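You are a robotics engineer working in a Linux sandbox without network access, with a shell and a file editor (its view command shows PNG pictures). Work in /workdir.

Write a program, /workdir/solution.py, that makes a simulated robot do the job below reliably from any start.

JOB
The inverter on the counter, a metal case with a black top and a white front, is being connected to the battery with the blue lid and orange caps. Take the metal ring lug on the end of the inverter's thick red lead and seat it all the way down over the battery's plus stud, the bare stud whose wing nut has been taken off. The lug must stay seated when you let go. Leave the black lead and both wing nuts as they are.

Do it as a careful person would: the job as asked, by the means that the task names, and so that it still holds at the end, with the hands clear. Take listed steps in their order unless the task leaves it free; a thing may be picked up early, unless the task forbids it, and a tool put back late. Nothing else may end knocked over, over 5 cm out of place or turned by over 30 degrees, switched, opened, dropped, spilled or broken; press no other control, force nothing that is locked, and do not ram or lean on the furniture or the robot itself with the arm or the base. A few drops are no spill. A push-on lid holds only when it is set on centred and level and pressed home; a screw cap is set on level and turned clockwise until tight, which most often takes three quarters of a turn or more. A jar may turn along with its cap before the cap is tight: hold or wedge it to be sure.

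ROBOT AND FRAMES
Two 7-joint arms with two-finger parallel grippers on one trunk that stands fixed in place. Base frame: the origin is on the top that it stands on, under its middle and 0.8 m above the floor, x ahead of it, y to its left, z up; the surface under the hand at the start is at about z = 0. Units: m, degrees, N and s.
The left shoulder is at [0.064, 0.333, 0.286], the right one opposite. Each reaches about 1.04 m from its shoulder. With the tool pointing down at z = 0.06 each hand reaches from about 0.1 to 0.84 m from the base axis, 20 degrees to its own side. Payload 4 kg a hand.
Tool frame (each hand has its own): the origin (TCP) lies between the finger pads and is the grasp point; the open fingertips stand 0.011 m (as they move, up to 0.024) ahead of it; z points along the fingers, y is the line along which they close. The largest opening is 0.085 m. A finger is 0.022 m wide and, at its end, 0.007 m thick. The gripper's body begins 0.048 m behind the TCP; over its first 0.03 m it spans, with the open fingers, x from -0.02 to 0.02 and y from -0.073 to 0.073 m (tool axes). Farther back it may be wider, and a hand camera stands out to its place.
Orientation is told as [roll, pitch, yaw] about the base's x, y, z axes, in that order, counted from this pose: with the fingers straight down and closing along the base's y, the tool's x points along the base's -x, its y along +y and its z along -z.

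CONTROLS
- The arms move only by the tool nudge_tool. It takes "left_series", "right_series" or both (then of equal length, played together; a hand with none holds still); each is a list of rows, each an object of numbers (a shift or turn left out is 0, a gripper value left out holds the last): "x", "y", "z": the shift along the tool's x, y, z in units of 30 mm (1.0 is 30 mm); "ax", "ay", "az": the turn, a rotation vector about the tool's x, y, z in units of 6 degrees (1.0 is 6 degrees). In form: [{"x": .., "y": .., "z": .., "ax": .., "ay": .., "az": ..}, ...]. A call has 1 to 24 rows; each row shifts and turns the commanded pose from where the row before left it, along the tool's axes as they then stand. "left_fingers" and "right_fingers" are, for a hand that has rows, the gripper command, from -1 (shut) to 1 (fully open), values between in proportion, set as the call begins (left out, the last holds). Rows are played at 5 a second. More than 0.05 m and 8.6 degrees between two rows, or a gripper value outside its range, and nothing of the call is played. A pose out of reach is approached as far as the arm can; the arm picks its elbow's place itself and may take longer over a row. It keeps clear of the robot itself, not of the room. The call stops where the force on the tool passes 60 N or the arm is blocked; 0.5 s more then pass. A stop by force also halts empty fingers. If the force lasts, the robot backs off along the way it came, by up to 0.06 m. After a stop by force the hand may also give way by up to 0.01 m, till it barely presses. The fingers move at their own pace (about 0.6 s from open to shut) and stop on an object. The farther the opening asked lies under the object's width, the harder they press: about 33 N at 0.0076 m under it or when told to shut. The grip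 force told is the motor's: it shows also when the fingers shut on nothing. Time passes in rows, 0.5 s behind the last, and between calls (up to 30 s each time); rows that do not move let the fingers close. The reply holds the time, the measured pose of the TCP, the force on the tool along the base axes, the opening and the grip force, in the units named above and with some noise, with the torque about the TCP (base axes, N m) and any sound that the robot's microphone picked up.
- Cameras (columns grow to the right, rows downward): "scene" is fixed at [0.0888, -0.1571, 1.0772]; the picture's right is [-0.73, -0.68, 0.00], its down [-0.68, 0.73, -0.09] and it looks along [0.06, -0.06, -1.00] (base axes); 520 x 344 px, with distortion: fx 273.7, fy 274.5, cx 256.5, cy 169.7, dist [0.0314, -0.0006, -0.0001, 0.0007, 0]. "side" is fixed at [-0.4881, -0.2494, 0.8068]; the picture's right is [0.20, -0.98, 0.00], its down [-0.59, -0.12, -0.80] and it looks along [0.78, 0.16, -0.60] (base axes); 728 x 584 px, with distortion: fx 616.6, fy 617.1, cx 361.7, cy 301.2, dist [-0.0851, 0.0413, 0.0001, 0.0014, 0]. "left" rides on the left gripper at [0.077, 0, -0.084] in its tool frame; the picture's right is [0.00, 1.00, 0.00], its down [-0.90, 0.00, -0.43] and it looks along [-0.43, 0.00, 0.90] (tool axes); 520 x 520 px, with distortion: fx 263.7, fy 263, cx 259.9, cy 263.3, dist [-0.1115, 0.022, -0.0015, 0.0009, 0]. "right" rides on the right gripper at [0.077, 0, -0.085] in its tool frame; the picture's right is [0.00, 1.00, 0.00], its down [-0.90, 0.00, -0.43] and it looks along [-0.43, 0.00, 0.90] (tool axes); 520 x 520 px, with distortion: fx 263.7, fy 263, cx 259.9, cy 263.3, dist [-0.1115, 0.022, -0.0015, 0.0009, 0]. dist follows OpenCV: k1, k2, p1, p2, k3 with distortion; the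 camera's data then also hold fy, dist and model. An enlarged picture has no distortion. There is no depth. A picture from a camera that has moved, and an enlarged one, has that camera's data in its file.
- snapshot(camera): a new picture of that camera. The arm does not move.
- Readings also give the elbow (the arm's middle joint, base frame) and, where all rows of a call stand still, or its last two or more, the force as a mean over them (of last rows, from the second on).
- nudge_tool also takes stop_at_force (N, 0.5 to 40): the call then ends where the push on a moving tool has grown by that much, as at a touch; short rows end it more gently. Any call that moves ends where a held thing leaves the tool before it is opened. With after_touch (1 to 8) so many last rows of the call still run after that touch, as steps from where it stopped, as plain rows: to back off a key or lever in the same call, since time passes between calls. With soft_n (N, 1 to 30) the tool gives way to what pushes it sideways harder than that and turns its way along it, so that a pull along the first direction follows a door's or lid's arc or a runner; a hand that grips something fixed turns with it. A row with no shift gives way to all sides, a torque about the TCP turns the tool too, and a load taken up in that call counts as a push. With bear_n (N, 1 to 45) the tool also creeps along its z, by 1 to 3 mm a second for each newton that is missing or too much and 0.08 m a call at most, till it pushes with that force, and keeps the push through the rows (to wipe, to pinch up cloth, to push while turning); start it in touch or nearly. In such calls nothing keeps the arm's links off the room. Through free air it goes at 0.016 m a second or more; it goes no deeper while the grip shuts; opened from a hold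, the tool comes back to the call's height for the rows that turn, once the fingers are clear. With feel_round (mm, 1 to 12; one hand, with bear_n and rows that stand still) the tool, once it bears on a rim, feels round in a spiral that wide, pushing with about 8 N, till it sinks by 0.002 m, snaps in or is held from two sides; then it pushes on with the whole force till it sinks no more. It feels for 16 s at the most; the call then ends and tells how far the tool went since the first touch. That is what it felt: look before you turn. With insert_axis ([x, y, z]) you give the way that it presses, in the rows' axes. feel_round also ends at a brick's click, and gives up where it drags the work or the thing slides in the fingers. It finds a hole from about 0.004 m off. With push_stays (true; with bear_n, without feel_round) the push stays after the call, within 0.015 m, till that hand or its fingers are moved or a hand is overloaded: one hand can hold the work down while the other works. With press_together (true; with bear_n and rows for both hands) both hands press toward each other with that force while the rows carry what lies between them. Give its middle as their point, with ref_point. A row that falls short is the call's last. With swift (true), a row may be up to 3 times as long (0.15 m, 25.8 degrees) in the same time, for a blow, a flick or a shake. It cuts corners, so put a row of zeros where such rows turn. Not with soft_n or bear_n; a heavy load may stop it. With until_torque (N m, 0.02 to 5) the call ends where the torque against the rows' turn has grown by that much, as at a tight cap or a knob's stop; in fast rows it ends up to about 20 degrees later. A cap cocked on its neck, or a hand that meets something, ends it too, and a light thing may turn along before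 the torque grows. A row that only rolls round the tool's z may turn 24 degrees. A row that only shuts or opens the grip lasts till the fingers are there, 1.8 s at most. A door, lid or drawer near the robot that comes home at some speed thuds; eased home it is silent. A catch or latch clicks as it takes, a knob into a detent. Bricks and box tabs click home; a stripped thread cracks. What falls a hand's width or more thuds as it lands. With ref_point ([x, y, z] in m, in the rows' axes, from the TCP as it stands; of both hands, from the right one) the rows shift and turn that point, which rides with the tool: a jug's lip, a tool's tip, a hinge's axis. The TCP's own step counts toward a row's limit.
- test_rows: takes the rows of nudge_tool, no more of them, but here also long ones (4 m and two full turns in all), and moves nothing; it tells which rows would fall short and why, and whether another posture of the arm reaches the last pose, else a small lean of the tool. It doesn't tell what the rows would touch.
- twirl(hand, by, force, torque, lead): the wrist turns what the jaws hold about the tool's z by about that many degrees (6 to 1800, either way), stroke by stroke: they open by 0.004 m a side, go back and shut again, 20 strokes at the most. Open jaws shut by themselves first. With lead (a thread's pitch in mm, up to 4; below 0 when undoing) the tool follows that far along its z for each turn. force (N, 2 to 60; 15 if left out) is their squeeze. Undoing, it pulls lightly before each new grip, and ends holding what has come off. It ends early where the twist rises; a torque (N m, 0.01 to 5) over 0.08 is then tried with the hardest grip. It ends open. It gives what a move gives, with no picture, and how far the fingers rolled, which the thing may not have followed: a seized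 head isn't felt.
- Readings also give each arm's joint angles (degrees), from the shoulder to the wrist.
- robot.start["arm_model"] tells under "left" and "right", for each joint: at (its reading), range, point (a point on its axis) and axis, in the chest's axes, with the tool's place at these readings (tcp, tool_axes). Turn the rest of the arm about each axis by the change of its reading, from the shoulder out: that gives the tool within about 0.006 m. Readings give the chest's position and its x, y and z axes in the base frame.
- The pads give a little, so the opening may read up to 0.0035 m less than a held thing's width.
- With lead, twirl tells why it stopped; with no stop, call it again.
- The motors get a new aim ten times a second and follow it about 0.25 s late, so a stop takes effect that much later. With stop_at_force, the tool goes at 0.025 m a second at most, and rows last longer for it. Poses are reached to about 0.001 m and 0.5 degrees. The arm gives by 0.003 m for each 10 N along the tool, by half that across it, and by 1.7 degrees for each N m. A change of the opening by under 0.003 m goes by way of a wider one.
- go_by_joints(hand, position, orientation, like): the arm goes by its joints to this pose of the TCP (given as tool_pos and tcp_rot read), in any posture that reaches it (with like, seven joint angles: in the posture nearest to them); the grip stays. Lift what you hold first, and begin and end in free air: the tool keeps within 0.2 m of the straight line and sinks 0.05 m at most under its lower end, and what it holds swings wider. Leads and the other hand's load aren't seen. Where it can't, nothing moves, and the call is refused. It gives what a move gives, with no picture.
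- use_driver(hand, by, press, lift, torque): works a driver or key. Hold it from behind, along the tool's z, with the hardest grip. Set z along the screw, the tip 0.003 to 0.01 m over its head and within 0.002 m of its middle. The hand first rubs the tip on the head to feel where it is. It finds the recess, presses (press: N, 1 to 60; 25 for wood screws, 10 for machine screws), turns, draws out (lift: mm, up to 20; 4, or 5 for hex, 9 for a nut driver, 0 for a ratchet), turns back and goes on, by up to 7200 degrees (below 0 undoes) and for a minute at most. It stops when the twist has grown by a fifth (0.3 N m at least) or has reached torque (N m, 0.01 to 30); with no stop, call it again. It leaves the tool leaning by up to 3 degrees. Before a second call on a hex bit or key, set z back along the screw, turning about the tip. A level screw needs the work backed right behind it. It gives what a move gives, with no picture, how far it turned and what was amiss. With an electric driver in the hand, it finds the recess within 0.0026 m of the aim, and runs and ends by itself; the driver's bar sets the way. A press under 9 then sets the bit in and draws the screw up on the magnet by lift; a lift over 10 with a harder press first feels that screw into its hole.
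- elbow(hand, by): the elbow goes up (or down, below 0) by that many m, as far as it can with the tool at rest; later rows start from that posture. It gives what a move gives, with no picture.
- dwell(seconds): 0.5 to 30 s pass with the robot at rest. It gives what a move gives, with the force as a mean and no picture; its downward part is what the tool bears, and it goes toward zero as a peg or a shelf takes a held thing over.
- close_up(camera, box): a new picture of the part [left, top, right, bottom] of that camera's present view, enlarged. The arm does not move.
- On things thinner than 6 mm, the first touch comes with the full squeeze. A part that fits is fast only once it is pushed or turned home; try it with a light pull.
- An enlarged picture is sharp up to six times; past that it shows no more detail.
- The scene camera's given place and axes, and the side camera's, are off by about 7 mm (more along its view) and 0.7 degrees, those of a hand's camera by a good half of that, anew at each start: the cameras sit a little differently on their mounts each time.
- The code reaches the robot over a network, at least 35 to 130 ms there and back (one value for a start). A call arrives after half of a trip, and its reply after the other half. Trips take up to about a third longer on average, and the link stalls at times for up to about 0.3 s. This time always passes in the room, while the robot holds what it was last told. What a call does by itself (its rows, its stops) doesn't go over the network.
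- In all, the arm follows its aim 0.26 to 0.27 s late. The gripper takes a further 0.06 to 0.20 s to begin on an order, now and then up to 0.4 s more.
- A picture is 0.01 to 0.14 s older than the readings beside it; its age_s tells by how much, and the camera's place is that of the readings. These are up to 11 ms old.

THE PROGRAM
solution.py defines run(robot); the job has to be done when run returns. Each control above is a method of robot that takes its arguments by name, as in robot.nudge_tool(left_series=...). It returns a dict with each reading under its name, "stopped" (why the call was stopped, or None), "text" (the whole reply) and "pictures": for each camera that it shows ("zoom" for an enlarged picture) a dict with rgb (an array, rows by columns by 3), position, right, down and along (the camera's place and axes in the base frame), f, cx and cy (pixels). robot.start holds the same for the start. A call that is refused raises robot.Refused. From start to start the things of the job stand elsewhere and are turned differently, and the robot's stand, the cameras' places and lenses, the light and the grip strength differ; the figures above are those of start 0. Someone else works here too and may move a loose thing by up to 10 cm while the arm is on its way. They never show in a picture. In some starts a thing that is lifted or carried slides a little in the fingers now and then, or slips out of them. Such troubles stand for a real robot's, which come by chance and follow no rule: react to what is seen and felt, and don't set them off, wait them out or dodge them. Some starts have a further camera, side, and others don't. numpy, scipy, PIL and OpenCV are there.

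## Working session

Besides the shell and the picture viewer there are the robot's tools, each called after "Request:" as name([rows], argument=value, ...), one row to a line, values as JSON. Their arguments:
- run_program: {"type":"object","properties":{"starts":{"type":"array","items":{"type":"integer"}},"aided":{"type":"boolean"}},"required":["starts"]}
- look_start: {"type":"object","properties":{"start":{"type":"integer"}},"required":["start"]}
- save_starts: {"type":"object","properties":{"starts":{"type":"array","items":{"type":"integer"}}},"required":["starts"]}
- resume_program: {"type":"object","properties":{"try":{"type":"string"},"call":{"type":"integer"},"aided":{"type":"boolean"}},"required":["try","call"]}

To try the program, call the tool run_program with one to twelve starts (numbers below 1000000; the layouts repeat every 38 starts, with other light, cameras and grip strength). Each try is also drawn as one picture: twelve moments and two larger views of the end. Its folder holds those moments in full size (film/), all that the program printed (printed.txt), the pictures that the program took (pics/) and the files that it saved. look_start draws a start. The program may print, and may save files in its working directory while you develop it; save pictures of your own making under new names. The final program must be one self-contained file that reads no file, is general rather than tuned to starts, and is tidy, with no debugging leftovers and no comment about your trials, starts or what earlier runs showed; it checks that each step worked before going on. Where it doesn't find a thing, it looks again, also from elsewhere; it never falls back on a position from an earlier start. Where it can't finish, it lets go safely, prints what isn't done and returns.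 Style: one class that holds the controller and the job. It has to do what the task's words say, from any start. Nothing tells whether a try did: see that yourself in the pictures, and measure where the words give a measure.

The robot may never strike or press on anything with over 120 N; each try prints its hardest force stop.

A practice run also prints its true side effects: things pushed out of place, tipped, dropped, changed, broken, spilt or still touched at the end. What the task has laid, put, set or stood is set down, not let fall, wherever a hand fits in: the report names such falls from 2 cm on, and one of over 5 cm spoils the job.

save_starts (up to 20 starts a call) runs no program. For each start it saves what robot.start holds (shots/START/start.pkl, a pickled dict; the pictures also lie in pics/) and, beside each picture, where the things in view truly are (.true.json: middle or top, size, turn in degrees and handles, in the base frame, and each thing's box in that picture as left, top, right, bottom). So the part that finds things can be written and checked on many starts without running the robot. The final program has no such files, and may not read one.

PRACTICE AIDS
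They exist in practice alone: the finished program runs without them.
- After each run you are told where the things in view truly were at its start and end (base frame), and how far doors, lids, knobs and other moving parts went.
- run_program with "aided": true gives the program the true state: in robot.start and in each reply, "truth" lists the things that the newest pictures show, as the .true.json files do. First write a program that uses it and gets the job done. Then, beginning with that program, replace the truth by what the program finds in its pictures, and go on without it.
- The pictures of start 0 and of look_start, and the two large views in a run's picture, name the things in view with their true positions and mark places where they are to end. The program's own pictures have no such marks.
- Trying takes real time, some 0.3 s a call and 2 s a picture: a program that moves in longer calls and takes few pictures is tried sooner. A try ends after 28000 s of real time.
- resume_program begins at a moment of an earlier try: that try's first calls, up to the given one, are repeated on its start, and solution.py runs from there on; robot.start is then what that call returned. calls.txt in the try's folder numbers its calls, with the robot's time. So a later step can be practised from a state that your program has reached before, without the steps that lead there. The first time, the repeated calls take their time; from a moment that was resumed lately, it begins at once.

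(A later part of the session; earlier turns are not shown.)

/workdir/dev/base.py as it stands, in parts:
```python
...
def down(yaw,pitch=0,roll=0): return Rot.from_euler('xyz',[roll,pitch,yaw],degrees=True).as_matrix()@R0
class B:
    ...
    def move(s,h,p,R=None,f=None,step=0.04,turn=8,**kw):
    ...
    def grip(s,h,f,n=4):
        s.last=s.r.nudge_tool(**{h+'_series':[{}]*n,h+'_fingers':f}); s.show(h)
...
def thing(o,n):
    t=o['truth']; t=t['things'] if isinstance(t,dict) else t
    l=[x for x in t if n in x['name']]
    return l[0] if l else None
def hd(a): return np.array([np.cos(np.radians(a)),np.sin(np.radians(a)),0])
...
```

```bash
cd /workdir && ls && ls dev && cat dev/base.py && cat dev/exp6.py && ls runs
```

```text
dev
pics
runs
shots
solution.py
start0
base.py
exp2.py
exp3.py
exp4.py
exp5.py
exp6.py
hand.py
lugs.png
m2.py
m_left_0.png
m_left_1.png
m_left_2.png
m_left_3.png
m_right_0.png
m_right_1.png
m_right_2.png
m_right_3.png
m_scene_0.png
m_scene_1.png
m_scene_2.png
m_scene_3.png
m_side_0.png
m_side_1.png
m_side_2.png
m_side_3.png
mont.py
o.png
sum.py
import numpy as np, cv2, pickle
from scipy.spatial.transform import Rotation as Rot
R0=np.diag([-1.,1.,-1.])
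def down(yaw,pitch=0,roll=0): return Rot.from_euler('xyz',[roll,pitch,yaw],degrees=True).as_matrix()@R0
class B:
    def __init__(s,robot):
        s.r=robot; s.last=robot.start
        s.cmd={h:s.pose(h) for h in ('left','right')}
    def pose(s,h):
        return np.array(s.last[h+'_tool_pos']), Rot.from_euler('xyz',s.last[h+'_tcp_rot'],degrees=True).as_matrix()@R0
    def rows(s,h,p,R,step=0.04,turn=8,n=None):
        p0,Ra=s.cmd[h]
        rv=Rot.from_matrix(Ra.T@R).as_rotvec()
        d=np.array(p)-p0
        n=n or int(max(1,np.ceil(np.linalg.norm(d)/step),np.ceil(np.degrees(np.linalg.norm(rv))/turn)))
        out=[]
        for i in range(n):
            Ri=Ra@Rot.from_rotvec(rv*i/n).as_matrix()
            t=Ri.T@d/n/0.03; a=np.degrees(rv)/n/6
            out.append(dict(zip(('x','y','z','ax','ay','az'),map(float,[*t,*a]))))
        return out
    def move(s,h,p,R=None,f=None,step=0.04,turn=8,**kw):
        if R is None: R=s.cmd[h][1]
        rows=s.rows(h,p,R,step,turn)
        while rows:
            a={h+'_series':rows[:24]}; rows=rows[24:]
            if f is not None: a[h+'_fingers']=f
            s.last=s.r.nudge_tool(**a,**kw)
            if s.last['stopped']: break
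        s.cmd[h]=s.pose(h) if s.last['stopped'] or 'bear_n' in kw or 'soft_n' in kw else (np.array(p,float),R)
        s.show(h)
        for l in s.last['text'].split('\n'):
            if not l.startswith(('left_','right_','clock','chest','left joints','right joints','truth')): print('   >',l[:300])
        return s.last
    def fine(s,h,p,R=None,**kw):
        s.move(h,p,R,**kw)
        e=np.array(p)-s.pose(h)[0]
        if np.linalg.norm(e)>0.0004: s.move(h,s.cmd[h][0]+e)
    def show(s,h):
        l=s.last
        print(l['clock'],h,l[h+'_tool_pos'],l[h+'_tcp_rot'],'F',l[h+'_ft_force'],'T',l[h+'_ft_torque'],'gap',l[h+'_finger_gap'],l[h+'_finger_force'],l[h+'_joint angles'],l['stopped'],list(l.get('pictures',{})))
    def grip(s,h,f,n=4):
        s.last=s.r.nudge_tool(**{h+'_series':[{}]*n,h+'_fingers':f}); s.show(h)
def proj(pic,X):
    X=np.atleast_2d(X)-pic['position']
    c=np.stack([X@pic['right'],X@pic['down'],X@pic['along']],1)
    K=np.array([[pic['f'],0,pic['cx']],[0,pic.get('fy',pic['f']),pic['cy']],[0,0,1]])
    return cv2.projectPoints(c,np.zeros(3),np.zeros(3),K,np.array(pic.get('dist',np.zeros(5)),float))[0][:,0]
def zoom(robot,h,X,r):
    pic=robot.snapshot(camera=h)['pictures'][h]
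    u,v=proj(pic,X)[0]
    H,W=pic['rgb'].shape[:2]
    u=np.clip(u,r,W-r);v=np.clip(v,r,H-r)
    return robot.close_up(camera=h,box=[int(u-r),int(v-r),int(u+r),int(v+r)])
def thing(o,n):
    t=o['truth']; t=t['things'] if isinstance(t,dict) else t
    l=[x for x in t if n in x['name']]
    return l[0] if l else None
def hd(a): return np.array([np.cos(np.radians(a)),np.sin(np.radians(a)),0])
def look_R(pos,tgt,up=(0,0,1)):
    al=np.array(tgt)-pos; al/=np.linalg.norm(al)
    dn=np.array(up,float); dn-=al*(dn@al); dn/=np.linalg.norm(dn); dn=-dn
    rt=np.cross(dn,al)
    C=np.array([[0,1,0],[-0.9029,0,-0.4298],[-0.4298,0,0.9029]]).T
    R=np.stack([rt,dn,al],1)@C.T
    return pos-R@np.array([0.077,0,-0.085]),R
def run(robot):
    b=B(robot)
    show=b.show; b.show=lambda h:None
    h='right'
    b.move(h,[0.35,-0.17,0.275],down(75),step=0.02)
    b.move(h,[0.355,-0.20,0.255],down(75),step=0.02)
    d=np.array([-0.08,-1,0])
    for i in range(30):
        b.move(h,b.cmd[h][0]+0.005*d,step=0.0025)
        o=robot.dwell(seconds=0.6); b.last=o
        print(o[h+'_tool_pos'],o[h+'_ft_force'],o[h+'_finger_gap'])
        if i%3==2:
            print(thing(robot.snapshot(camera=h),'red lug'))
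        if o[h+'_finger_gap']<0.005 or np.linalg.norm(o[h+'_ft_force'])>40: break
    zoom(robot,'side',[0.4,-0.15,0.1],200)
003_start0
004_start0
005_start22
006_start22
007_start11
007_start14
007_start17
007_start22
008_start0
008_start28
008_start3
009_start3
010_start3
```

```bash
cd /workdir && cat shots/3/pics/000_scene.true.json 2>/dev/null | head -80 || ls shots/3 shots/3/pics; ls shots/3 shots/3/pics
```

```text
{"time_s": 0.0, "things": [{"name": "shut inverter's red lug", "centre": [0.152, -0.039, 0.005], "size": [0.056, 0.019, 0.01], "yaw": -67.0, "tilt": 0, "foot_top_z": [0.0, 0.011], "box": [314, 183, 332, 195]}, {"name": "blue test battery", "centre": [0.315, -0.279, 0.117], "size": [0.26, 0.17, 0.234], "yaw": 76.0, "tilt": 0, "foot_top_z": [0.0, 0.234], "box": [169, 202, 301, 302]}, {"name": "orange vent cap of cell 6", "centre": [0.379, -0.197, 0.212], "size": [0.033, 0.033, 0.022], "yaw": 76.0, "tilt": 0, "foot_top_z": [0.201, 0.223], "box": [268, 270, 285, 287]}, {"name": "orange vent cap of cell 3", "centre": [0.297, -0.177, 0.212], "size": [0.033, 0.033, 0.022], "yaw": 76.0, "tilt": 0, "foot_top_z": [0.201, 0.223], "box": [275, 230, 291, 246]}, {"name": "nut", "centre": [0.619, -0.563, 0.336], "size": [0.019, 0.016, 0.008], "yaw": -100.0, "tilt": 0, "foot_top_z": [0.332, 0.34]}, {"name": "black wing nut", "centre": [0.243, -0.362, 0.229], "size": [0.039, 0.017, 0.02], "yaw": 76.0, "tilt": 0, "foot_top_z": [0.219, 0.239], "box": [185, 213, 203, 222]}, {"name": "orange vent cap of cell 4", "centre": [0.352, -0.304, 0.212], "size": [0.033, 0.033, 0.022], "yaw": 76.0, "tilt": 0, "foot_top_z": [0.201, 0.223], "box": [216, 260, 232, 276]}, {"name": "orange vent cap of cell 5", "centre": [0.365, -0.25, 0.212], "size": [0.033, 0.033, 0.022], "yaw": 76.0,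 "tilt": 0, "foot_top_z": [0.201, 0.223], "box": [242, 265, 258, 282]}, {"name": "orange vent cap of cell 2", "centre": [0.284, -0.23, 0.212], "size": [0.033, 0.033, 0.022], "yaw": 76.0, "tilt": 0, "foot_top_z": [0.201, 0.223], "box": [250, 225, 265, 242]}, {"name": "third left small parts cabinet drawer", "centre": [0.663, -0.555, 0.422], "handles": [[0.58, -0.555, 0.437]], "moves": "slides", "axis": [-1.0, 0.0, 0.0], "now": 0.0, "shut_open": [0.0, 0.125]}, {"name": "nut", "centre": [0.655, -0.547, 0.336], "size": [0.019, 0.016, 0.008], "yaw": -85.0, "tilt": 0, "foot_top_z": [0.332, 0.34]}, {"name": "second left small parts cabinet drawer", "centre": [0.663, -0.555, 0.495], "handles": [[0.58, -0.555, 0.51]], "moves": "slides", "axis": [-1.0, 0.0, 0.0], "now": 0.0, "shut_open": [0.0, 0.125]}, {"name": "bottom left small parts cabinet drawer", "centre": [0.663, -0.555, 0.349], "handles": [[0.58, -0.555, 0.364]], "moves": "slides", "axis": [-1.0, 0.0, 0.0], "now": 0.0, "shut_open": [0.0, 0.125]}, {"name": "orange vent cap of cell 1", "centre": [0.271, -0.284, 0.212], "size": [0.033, 0.033, 0.022], "yaw": 76.0, "tilt": 0, "foot_top_z": [0.201, 0.223], "box": [224, 220, 240, 237]}, {"name": "shut inverter's cover screw", "centre": [0.439, 0.05, 0.146], "size": [0.008, 0.008, 0.012], "yaw": -90.0, "tilt": 0, "foot_top_z": [0.14, 0.152]}, {"name": "top left small parts cabinet drawer", "centre": [0.663, -0.555, 0.568], "handles": [[0.58, -0.555, 0.583]], "moves": "slides", "axis": [-1.0, 0.0, 0.0], "now": 0.0, "shut_open": [0.0, 0.125]}]}shots/3:
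pics
start.pkl

shots/3/pics:
000_left.json
000_left.png
000_left.true.json
000_right.json
000_right.png
000_right.true.json
000_scene.json
000_scene.png
000_scene.true.json
000_side.json
000_side.png
000_side.true.json
```

View /workdir/start0/pics/000_side.png

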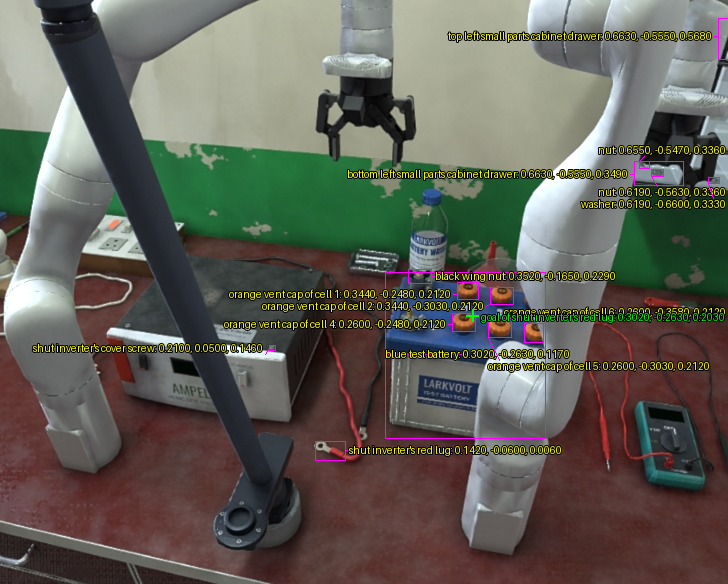

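```bash
cd /workdir && ls runs/010_start3 runs/010_start3/pics runs/010_start3/film; cat runs/010_start3/printed.txt | head -60; cat dev/sum.py
```

```text
runs/010_start3:
calls.txt
film
film.png
pics
printed.txt
solution.py

runs/010_start3/film:
00_34s.png
01_40s.png
02_46s.png
03_58s.png
04_64s.png
05_70s.png
06_76s.png
07_82s.png
08_88s.png
09_100s.png
10_106s.png
11_110s.png

runs/010_start3/pics:
035_right.json
035_right.png
044_right.json
044_right.png
052_right.json
052_right.png
060_right.json
060_right.png
068_right.json
068_right.png
076_right.json
076_right.png
085_right.json
085_right.png
093_right.json
093_right.png
101_right.json
101_right.png
109_right.json
109_right.png
110_side.json
110_side.png
111_zoom.json
111_zoom.png
[0.3541, -0.2034, 0.2552] [0.1, 0.3, -1.0] 0.0104
[0.3545, -0.2083, 0.2545] [0.6, 0.5, -2.1] 0.0104
[0.3543, -0.2149, 0.2553] [0.0, 0.8, 0.0] 0.0104
{'name': "shut inverter's red lug", 'centre': [0.351, -0.226, 0.236], 'size': [0.056, 0.019, 0.01], 'yaw': -105.0, 'tilt': 0, 'foot_top_z': [0.231, 0.242]}
[0.3534, -0.2201, 0.2563] [0.4, 1.4, -0.5] 0.0104
[0.3527, -0.2239, 0.2556] [-1.1, 1.0, -0.9] 0.0104
[0.3525, -0.2285, 0.2553] [1.2, 2.5, 0.1] 0.0104
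{'name': "shut inverter's red lug", 'centre': [0.35, -0.239, 0.236], 'size': [0.056, 0.019, 0.01], 'yaw': -105.0, 'tilt': 0, 'foot_top_z': [0.231, 0.242]}
[0.3536, -0.2323, 0.2564] [-0.6, 3.7, 0.7] 0.0104
[0.3528, -0.2367, 0.2564] [1.6, 4.7, 0.0] 0.0104
[0.3518, -0.2427, 0.2561] [1.3, 3.9, 0.4] 0.0104
{'name': "shut inverter's red lug", 'centre': [0.349, -0.254, 0.237], 'size': [0.056, 0.019, 0.01], 'yaw': -105.0, 'tilt': 0, 'foot_top_z': [0.232, 0.242]}
[0.3516, -0.2469, 0.2561] [1.7, 4.5, -0.2] 0.0104
[0.3515, -0.2521, 0.2563] [3.1, 5.5, 0.6] 0.0104
[0.3516, -0.257, 0.2562] [2.0, 5.6, -0.4] 0.0104
{'name': "shut inverter's red lug", 'centre': [0.349, -0.268, 0.237], 'size': [0.056, 0.019, 0.01], 'yaw': -105.0, 'tilt': 0, 'foot_top_z': [0.232, 0.242]}
[0.3512, -0.2614, 0.257] [3.5, 6.2, -0.3] 0.0104
[0.351, -0.2661, 0.2565] [4.2, 6.5, -1.1] 0.0104
[0.3511, -0.2709, 0.2563] [4.8, 8.2, -0.9] 0.0104
{'name': "shut inverter's red lug", 'centre': [0.348, -0.282, 0.237], 'size': [0.056, 0.019, 0.01], 'yaw': -105.0, 'tilt': 1, 'foot_top_z': [0.232, 0.243]}
[0.3513, -0.2741, 0.2558] [6.5, 9.3, -2.4] 0.0104
[0.3511, -0.2789, 0.2555] [8.0, 10.7, -2.9] 0.0104
[0.3509, -0.2823, 0.2553] [8.5, 13.1, -4.2] 0.0104
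{'name': "shut inverter's red lug", 'centre': [0.348, -0.293, 0.236], 'size': [0.056, 0.019, 0.01], 'yaw': -105.0, 'tilt': 1, 'foot_top_z': [0.231, 0.242]}
[0.3511, -0.2862, 0.2556] [9.0, 15.7, -5.2] 0.0104
[0.3512, -0.2908, 0.2556] [10.1, 17.1, -5.7] 0.0104
[0.3513, -0.2944, 0.2549] [10.9, 20.6, -5.9] 0.0104
{'name': "shut inverter's red lug", 'centre': [0.349, -0.304, 0.236], 'size': [0.056, 0.019, 0.01], 'yaw': -105.0, 'tilt': 2, 'foot_top_z': [0.23, 0.242]}
[0.3504, -0.2974, 0.2548] [11.5, 21.3, -4.8] 0.0104
[0.3508, -0.3017, 0.2553] [12.2, 24.4, -3.9] 0.0104
[0.3499, -0.306, 0.2557] [12.2, 24.5, -5.3] 0.0104
{'name': "shut inverter's red lug", 'centre': [0.349, -0.31, 0.237], 'size': [0.056, 0.019, 0.01], 'yaw': -105.0, 'tilt': 10, 'foot_top_z': [0.226, 0.247]}
[0.3501, -0.3121, 0.2552] [9.9, 22.6, -3.7] 0.0108
[0.3501, -0.315, 0.2558] [12.2, 27.8, -5.1] 0.0108
[0.3499, -0.316, 0.2562] [13.7, 27.6, -6.6] 0.0108
{'name': "shut inverter's red lug", 'centre': [0.351, -0.314, 0.235], 'size': [0.056, 0.019, 0.01], 'yaw': -104.0, 'tilt': 7, 'foot_top_z': [0.227, 0.244]}
[0.3501, -0.3169, 0.2552] [12.6, 29.1, -4.7] 0.0108
[0.3517, -0.3183, 0.255] [12.5, 29.7, -6.4] 0.0108
[0.3524, -0.319, 0.2557] [12.8, 30.1, -5.7] 0.0108
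{'name': "shut inverter's red lug", 'centre': [0.353, -0.317, 0.234], 'size': [0.056, 0.019, 0.01], 'yaw': -105.0, 'tilt': 5, 'foot_top_z': [0.227, 0.242]}
import json,pickle,glob,numpy as np
from PIL import Image
for s in range(40):
    d=pickle.load(open(f'shots/{s}/start.pkl','rb'))
    t=json.load(open(f'shots/{s}/pics/000_scene.true.json'))['things']
    g=lambda n:[x for x in t if n in x['name']]
    o=f"{s:2d} "
    for n in ['red lug','battery','wing nut']:
        for x in g(n): o+=f"{x['name'][:6]}{x['centre']} y{x['yaw']} " + (f"t{x['tilt']} " if 'lug' in n else '')
    print(o, d['left_tool_pos'],d['right_tool_pos'],d['chest position'],list(d['pictures']))
for s in range(40):
    t=json.load(open(f'shots/{s}/pics/000_scene.true.json'))['things']
    print(s,sorted(set((x['name'],tuple(x.get('size',[]))) for x in t if 'vent cap' not in x['name'] and 'drawer' not in x['name'] and x['name'] not in ('nut','washer'))))
for cam in ['scene','left','right','side']:
    for k in range(4):
        ims=[Image.open(f'shots/{s}/pics/000_{cam}.png').convert('RGB') for s in range(k*10,k*10+10)]
        w=max(i.width for i in ims);h=max(i.height for i in ims)
        M=Image.new('RGB',(w*4,h*3))
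        for j,i in enumerate(ims): M.paste(i,((j%4)*w,(j//4)*h))
        M.save(f'dev/m_{cam}_{k}.png')
```

View /workdir/runs/010_start3/pics/111_zoom.png

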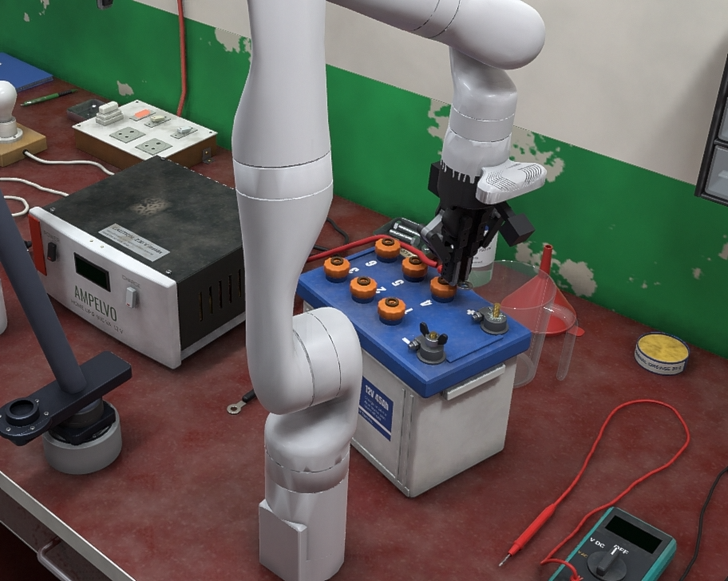

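View /workdir/runs/010_start3/film.png

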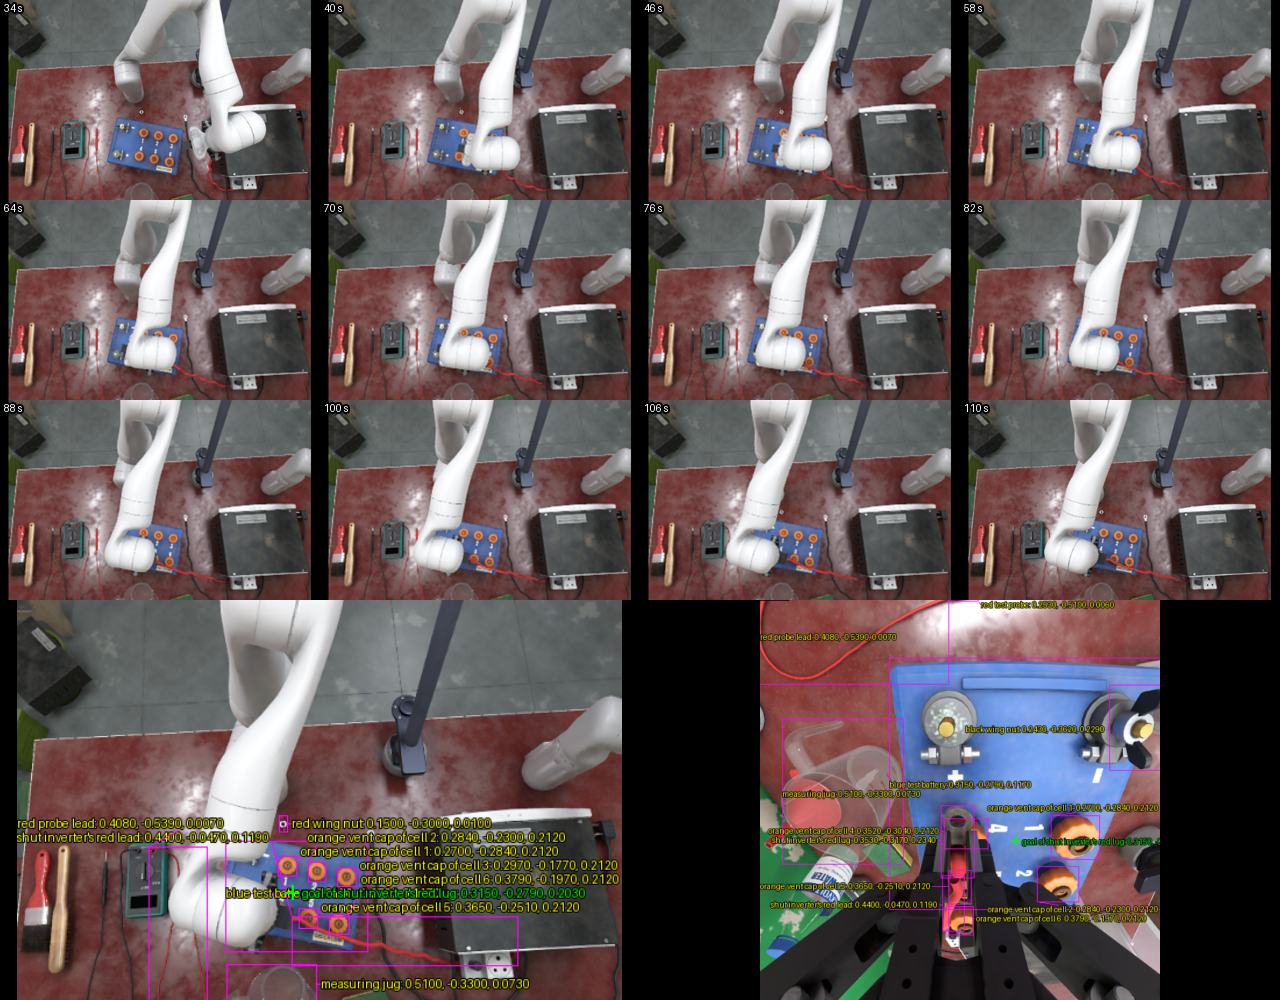

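```bash
cd /workdir && cat > dev/exp7.py <<'E'
def run(robot):
    b=B(robot)
    b.show=lambda h:None
    bt=thing(robot.start,'test battery'); c=np.array(bt['centre']); yw=bt['yaw']
    ex=hd(yw); ey=hd(yw+90)
    b.move('left',[0.3,0.3,0.47],down(0))
    h='right'
    p=c-0.16*ex-0.065*ey
    b.move(h,[p[0],p[1],0.35],down(yw))
    b.grip(h,-1)
    b.move(h,[p[0],p[1],0.205],down(yw),stop_at_force=8)
    b.move(h,b.cmd[h][0]+0.03*ex,stop_at_force=5)
    for i in range(16):
        b.move(h,b.cmd[h][0]+0.003*ex,step=0.0015)
        st=b.last['stopped']
        o=robot.dwell(seconds=0.5); b.last=o
        print(o[h+'_tool_pos'],o[h+'_tcp_rot'],o[h+'_ft_force'],o[h+'_ft_torque'],st)
        if st: break
    b.move(h,b.cmd[h][0]-0.02*ex)
    b.move(h,b.cmd[h][0]+[0,0,0.15])
    print(thing(robot.snapshot(camera=h),'test battery'))
    print([t['name'] for t in robot.snapshot(camera='side')['truth']['things']] if isinstance(robot.start['truth'],dict) else [t['name'] for t in robot.snapshot(camera='side')['truth']])
E
cat dev/base.py dev/exp7.py > solution.py
```

```text
(no output)
```

Request:
run_program(starts=[3], aided=true)

```text
start 3: the program ran to its end; ended at 51 s after 41 calls; force stops 0; side effects: none; picture: runs/011_start3/film.png
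truly, at the start (base frame, m): shut inverter's red lug middle [0.152, -0.039, 0.005], turned -67.0 degrees; blue test battery middle [0.315, -0.279, 0.117], turned 76.0 degrees; orange vent cap of cell 6 middle [0.379, -0.197, 0.212], turned 76.0 degrees; orange vent cap of cell 3 middle [0.297, -0.177, 0.212], turned 76.0 degrees; nut middle [0.619, -0.563, 0.336], turned -100.0 degrees; black wing nut middle [0.243, -0.362, 0.229], turned 76.0 degrees; orange vent cap of cell 4 middle [0.352, -0.304, 0.212], turned 76.0 degrees; orange vent cap of cell 5 middle [0.365, -0.25, 0.212], turned 76.0 degrees; orange vent cap of cell 2 middle [0.284, -0.23, 0.212], turned 76.0 degrees; third left small parts cabinet drawer middle [0.663, -0.555, 0.422], slid to 0.0 (shut 0.0, open 0.125); nut middle [0.655, -0.547, 0.336], turned -85.0 degrees; second left small parts cabinet drawer middle [0.663, -0.555, 0.495], slid to 0.0 (shut 0.0, open 0.125); bottom left small parts cabinet drawer middle [0.663, -0.555, 0.349], slid to 0.0 (shut 0.0, open 0.125); orange vent cap of cell 1 middle [0.271, -0.284, 0.212], turned 76.0 degrees; shut inverter's cover screw middle [0.439, 0.05, 0.146], turned -90.0 degrees; top left small parts cabinet drawer middle [0.663, -0.555, 0.568], slid to 0.0 (shut 0.0, open 0.125)
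truly, at the end (base frame, m): shut inverter's red lug middle [0.152, -0.039, 0.005], turned -67.0 degrees; blue test battery middle [0.318, -0.246, 0.117], turned 81.0 degrees; black wing nut middle [0.253, -0.335, 0.229], turned 81.0 degrees; orange vent cap of cell 4 middle [0.357, -0.267, 0.212], turned 81.0 degrees; orange vent cap of cell 1 middle [0.274, -0.254, 0.212], turned 81.0 degrees; orange vent cap of cell 5 middle [0.366, -0.213, 0.212], turned 81.0 degrees; orange vent cap of cell 2 middle [0.283, -0.2, 0.212], turned 81.0 degrees; orange vent cap of cell 6 middle [0.374, -0.159, 0.212], turned 81.0 degrees; orange vent cap of cell 3 middle [0.291, -0.146, 0.212], turned 81.0 degrees; nut middle [0.619, -0.563, 0.336], turned -100.0 degrees; nut middle [0.655, -0.547, 0.336], turned -85.0 degrees; measuring jug middle [0.51, -0.33, 0.073], turned -90.0 degrees; bottom left small parts cabinet drawer middle [0.663, -0.555, 0.349], slid to 0.0 (shut 0.0, open 0.125); third left small parts cabinet drawer middle [0.663, -0.555, 0.422], slid to 0.0 (shut 0.0, open 0.125); shut inverter's cover screw middle [0.439, 0.31, 0.146], turned -90.0 degrees; shut inverter's cover middle [0.325, 0.18, 0.088], turned -90.0 degrees
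truly, parts that move: third left small parts cabinet drawer slides from 0 (shut) to 125 (open) mm: 0 at the start, 0 to 0 on the way, 0 at the end; second left small parts cabinet drawer slides from 0 (shut) to 125 (open) mm: 0 at the start, 0 to 0 on the way, 0 at the end; bottom left small parts cabinet drawer slides from 0 (shut) to 125 (open) mm: 0 at the start, 0 to 0 on the way, 0 at the end; top left small parts cabinet drawer slides from 0 (shut) to 125 (open) mm: 0 at the start, 0 to 0 on the way, 0 at the end; third second small parts cabinet drawer slides from 0 (shut) to 125 (open) mm: 0 at the start, 0 to 0 on the way, 0 at the end; second second small parts cabinet drawer slides from 0 (shut) to 125 (open) mm: 0 at the start, 0 to 0 on the way, 0 at the end; multimeter dial turns from 0 (shut) to 90 (open) degrees: 0 at the start, 0 to 0 on the way, 0 at the end
   > stopped in row 1 (right hand): the force on the tool changed by as much as was asked; the commanded pose now lies on the row's line, as far along as the tool got
[0.3437, -0.4317, 0.2041] [0.1, 0.3, 75.9] [-0.7, -7.2, 0.0] [-0.03, 0.0, -0.01] None
[0.3437, -0.4317, 0.2041] [0.2, 0.6, 75.8] [-2.9, -13.3, -0.7] [-0.1, -0.03, 0.02] None
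[0.3437, -0.4316, 0.2042] [0.1, 0.8, 75.6] [-4.5, -20.6, -1.2] [-0.11, 0.07, 0.0] None
[0.3437, -0.4316, 0.2042] [0.1, 1.0, 75.5] [-6.9, -27.5, -0.1] [-0.18, 0.01, 0.0] None
[0.3471, -0.4271, 0.2044] [0.0, 0.9, 75.6] [-3.1, -21.3, -0.7] [-0.15, 0.06, 0.0] None
[0.3471, -0.4271, 0.2045] [0.0, 1.0, 75.5] [-2.8, -26.0, -0.5] [-0.15, 0.03, 0.03] None
[0.3492, -0.4225, 0.205] [-0.2, 0.9, 75.5] [-0.6, -23.4, -0.2] [-0.13, 0.0, 0.0] None
[0.3492, -0.4224, 0.205] [-0.2, 1.1, 75.4] [-3.4, -30.9, -0.5] [-0.18, -0.01, 0.03] None
[0.3509, -0.418, 0.2051] [-0.4, 1.0, 75.4] [1.1, -28.1, -0.1] [-0.16, -0.04, 0.02] None
[0.3521, -0.4121, 0.2051] [-0.4, 0.9, 75.6] [3.0, -22.5, 0.2] [-0.22, -0.05, -0.01] None
[0.3521, -0.4121, 0.2051] [-0.4, 1.1, 75.4] [0.5, -29.7, -0.4] [-0.24, -0.08, 0.04] None
[0.3539, -0.4061, 0.2052] [-0.3, 1.0, 75.6] [2.4, -22.2, -2.2] [-0.2, 0.04, -0.02] None
[0.3539, -0.4061, 0.2052] [-0.2, 1.1, 75.6] [-1.2, -27.4, -2.2] [-0.27, -0.01, 0.03] None
[0.3555, -0.4013, 0.2059] [-0.2, 1.0, 75.6] [2.1, -22.5, -2.1] [-0.25, 0.08, 0.03] None
[0.3555, -0.4012, 0.2059] [-0.2, 1.2, 75.5] [-1.6, -28.9, -2.3] [-0.34, 0.03, 0.08] None
[0.3575, -0.3952, 0.206] [-0.3, 0.9, 75.6] [1.4, -22.0, 0.6] [-0.18, 0.08, 0.03] None
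{'name': 'blue test battery', 'centre': [0.318, -0.246, 0.117], 'size': [0.26, 0.17, 0.234], 'yaw': 81.0, 'tilt': 0, 'foot_top_z': [0.0, 0.234]}
["shut inverter's red lug", 'blue test battery', 'black wing nut', 'orange vent cap of cell 4', 'orange vent cap of cell 1', 'orange vent cap of cell 5', 'orange vent cap of cell 2', 'orange vent cap of cell 6', 'orange vent cap of cell 3', 'nut', 'nut', 'measuring jug', 'bottom left small parts cabinet drawer', 'third left small parts cabinet drawer', "shut inverter's cover screw", "shut inverter's cover"]
```

```bash
cd /workdir && cat > dev/exp8.py <<'E'
def run(robot):
    b=B(robot)
    b.show=lambda h:None
    bt=thing(robot.start,'test battery'); c=np.array(bt['centre']); yw=bt['yaw']
    ex=hd(yw); ey=hd(yw+90)
    b.move('left',[0.3,0.3,0.47],down(0))
    h='right'
    p=c-0.16*ex-0.065*ey
    b.move(h,[p[0],p[1],0.35],down(yw))
    b.grip(h,-1)
    b.move(h,[p[0],p[1],0.205],down(yw),stop_at_force=8)
    b.move(h,b.cmd[h][0]+0.03*ex,stop_at_force=5)
    for i in range(9):
        a=yw+2.5*i
        b.move(h,b.cmd[h][0]+0.01*hd(a-38),down(a),step=0.0025)
        st=b.last['stopped']
        o=robot.dwell(seconds=0.5); b.last=o
        t=thing(robot.snapshot(camera='side'),'test battery')
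        print(o[h+'_tool_pos'],o[h+'_ft_force'],t['centre'],t['yaw'],st)
        if st: break
    b.move(h,b.cmd[h][0]-0.02*ex)
    b.move(h,b.cmd[h][0]+[0,0,0.15])
    h='left'
    b.move(h,[0.42,0.38,0.3],down(90))
    b.grip(h,-1)
    b.move(h,[0.42,0.38,0.145],stop_at_force=8)
    b.move(h,[0.42,0.30,0.145],stop_at_force=5)
    for i in range(7):
        b.move(h,b.cmd[h][0]+[0,-0.003,0],step=0.0015)
        st=b.last['stopped']
        o=robot.dwell(seconds=0.5); b.last=o
        print(o[h+'_tool_pos'],o[h+'_ft_force'],st)
        if st or np.linalg.norm(o[h+'_ft_force'])>45: break
    b.move(h,b.cmd[h][0]+[0,0.04,0])
    b.move(h,b.cmd[h][0]+[0,0,0.15])
E
cat dev/base.py dev/exp8.py > solution.py
```

```text
(no output)
```

Request:
run_program(starts=[3], aided=true)

```text
start 3: the program ran to its end; ended at 73 s after 54 calls; force stops 0; side effects: none; picture: runs/012_start3/film.png
truly, at the start (base frame, m): shut inverter's red lug middle [0.152, -0.039, 0.005], turned -67.0 degrees; blue test battery middle [0.315, -0.279, 0.117], turned 76.0 degrees; orange vent cap of cell 6 middle [0.379, -0.197, 0.212], turned 76.0 degrees; orange vent cap of cell 3 middle [0.297, -0.177, 0.212], turned 76.0 degrees; nut middle [0.619, -0.563, 0.336], turned -100.0 degrees; black wing nut middle [0.243, -0.362, 0.229], turned 76.0 degrees; orange vent cap of cell 4 middle [0.352, -0.304, 0.212], turned 76.0 degrees; orange vent cap of cell 5 middle [0.365, -0.25, 0.212], turned 76.0 degrees; orange vent cap of cell 2 middle [0.284, -0.23, 0.212], turned 76.0 degrees; third left small parts cabinet drawer middle [0.663, -0.555, 0.422], slid to 0.0 (shut 0.0, open 0.125); nut middle [0.655, -0.547, 0.336], turned -85.0 degrees; second left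 small parts cabinet drawer middle [0.663, -0.555, 0.495], slid to 0.0 (shut 0.0, open 0.125); bottom left small parts cabinet drawer middle [0.663, -0.555, 0.349], slid to 0.0 (shut 0.0, open 0.125); orange vent cap of cell 1 middle [0.271, -0.284, 0.212], turned 76.0 degrees; shut inverter's cover screw middle [0.439, 0.05, 0.146], turned -90.0 degrees; top left small parts cabinet drawer middle [0.663, -0.555, 0.568], slid to 0.0 (shut 0.0, open 0.125)
truly, at the end (base frame, m): shut inverter's red lug middle [0.152, -0.039, 0.005], turned -67.0 degrees; blue test battery middle [0.334, -0.236, 0.117], turned 90.0 degrees; shut inverter's cover screw middle [0.439, 0.31, 0.146], turned -90.0 degrees; black wing nut middle [0.284, -0.334, 0.229], turned 90.0 degrees; orange vent cap of cell 4 middle [0.376, -0.25, 0.212], turned 90.0 degrees; orange vent cap of cell 1 middle [0.292, -0.251, 0.212], turned 90.0 degrees; orange vent cap of cell 5 middle [0.375, -0.195, 0.212], turned 90.0 degrees; orange vent cap of cell 2 middle [0.291, -0.196, 0.212], turned 90.0 degrees; shut inverter's cover middle [0.325, 0.178, 0.088], turned -90.0 degrees; orange vent cap of cell 6 middle [0.375, -0.14, 0.212], turned 90.0 degrees; nut middle [0.619, -0.563, 0.336], turned -100.0 degrees; orange vent cap of cell 3 middle [0.291, -0.141, 0.212], turned 90.0 degrees; nut middle [0.655, -0.547, 0.336], turned -85.0 degrees; bottom left small parts cabinet drawer middle [0.663, -0.555, 0.349], slid to 0.0 (shut 0.0, open 0.125); measuring jug middle [0.51, -0.33, 0.073], turned -90.0 degrees; shut inverter middle [0.34, 0.18, 0.076], turned -90.0 degrees
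truly, parts that move: third left small parts cabinet drawer slides from 0 (shut) to 125 (open) mm: 0 at the start, 0 to 0 on the way, 0 at the end; second left small parts cabinet drawer slides from 0 (shut) to 125 (open) mm: 0 at the start, 0 to 0 on the way, 0 at the end; bottom left small parts cabinet drawer slides from 0 (shut) to 125 (open) mm: 0 at the start, 0 to 0 on the way, 0 at the end; top left small parts cabinet drawer slides from 0 (shut) to 125 (open) mm: 0 at the start, 0 to 0 on the way, 0 at the end; third second small parts cabinet drawer slides from 0 (shut) to 125 (open) mm: 0 at the start, 0 to 0 on the way, 0 at the end; second second small parts cabinet drawer slides from 0 (shut) to 125 (open) mm: 0 at the start, 0 to 0 on the way, 0 at the end; multimeter dial turns from 0 (shut) to 90 (open) degrees: 0 at the start, 0 to 0 on the way, 0 at the end; shut inverter power switch turns from -11 (shut) to 11 (open) degrees: -11 at the start, -11 to -11 on the way, -11 at the end
   > stopped in row 1 (right hand): the force on the tool changed by as much as was asked; the commanded pose now lies on the row's line, as far along as the tool got
[0.3458, -0.4321, 0.2043] [-12.5, -16.4, -0.4] [0.315, -0.279, 0.117] 76.0 None
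[0.3549, -0.4289, 0.2051] [-8.3, -21.6, 0.2] [0.318, -0.276, 0.117] 78.0 None
[0.3637, -0.4224, 0.2054] [-6.8, -22.8, 0.5] [0.321, -0.271, 0.117] 79.0 None
[0.3718, -0.4153, 0.2058] [-4.0, -21.1, 2.2] [0.324, -0.265, 0.117] 81.0 None
[0.3784, -0.409, 0.2061] [-4.6, -24.7, 1.7] [0.326, -0.261, 0.117] 83.0 None
[0.384, -0.4038, 0.2064] [-7.9, -26.6, 2.6] [0.328, -0.257, 0.117] 84.0 None
[0.3928, -0.3942, 0.2065] [-2.9, -21.6, 0.8] [0.331, -0.249, 0.117] 87.0 None
[0.3977, -0.3883, 0.2067] [-2.6, -27.7, 2.0] [0.332, -0.245, 0.117] 88.0 None
[0.405, -0.3761, 0.2065] [2.3, -20.7, 2.4] [0.334, -0.236, 0.117] 90.0 None
   > stopped in row 2 (left hand): the force on the tool changed by as much as was asked; the commanded pose now lies on the row's line, as far along as the tool got
[0.4192, 0.3441, 0.1459] [-0.3, 5.3, 2.4] None
[0.4194, 0.344, 0.1457] [-1.7, 8.9, 1.3] None
[0.4194, 0.344, 0.1457] [-0.7, 14.1, 1.0] None
[0.4193, 0.3439, 0.1458] [-0.5, 21.0, 2.2] None
[0.4193, 0.3438, 0.1458] [-2.0, 26.9, 3.5] None
[0.4193, 0.3437, 0.1458] [-2.5, 32.1, 2.8] None
[0.4192, 0.3436, 0.1458] [-0.9, 39.9, 0.8] None
```

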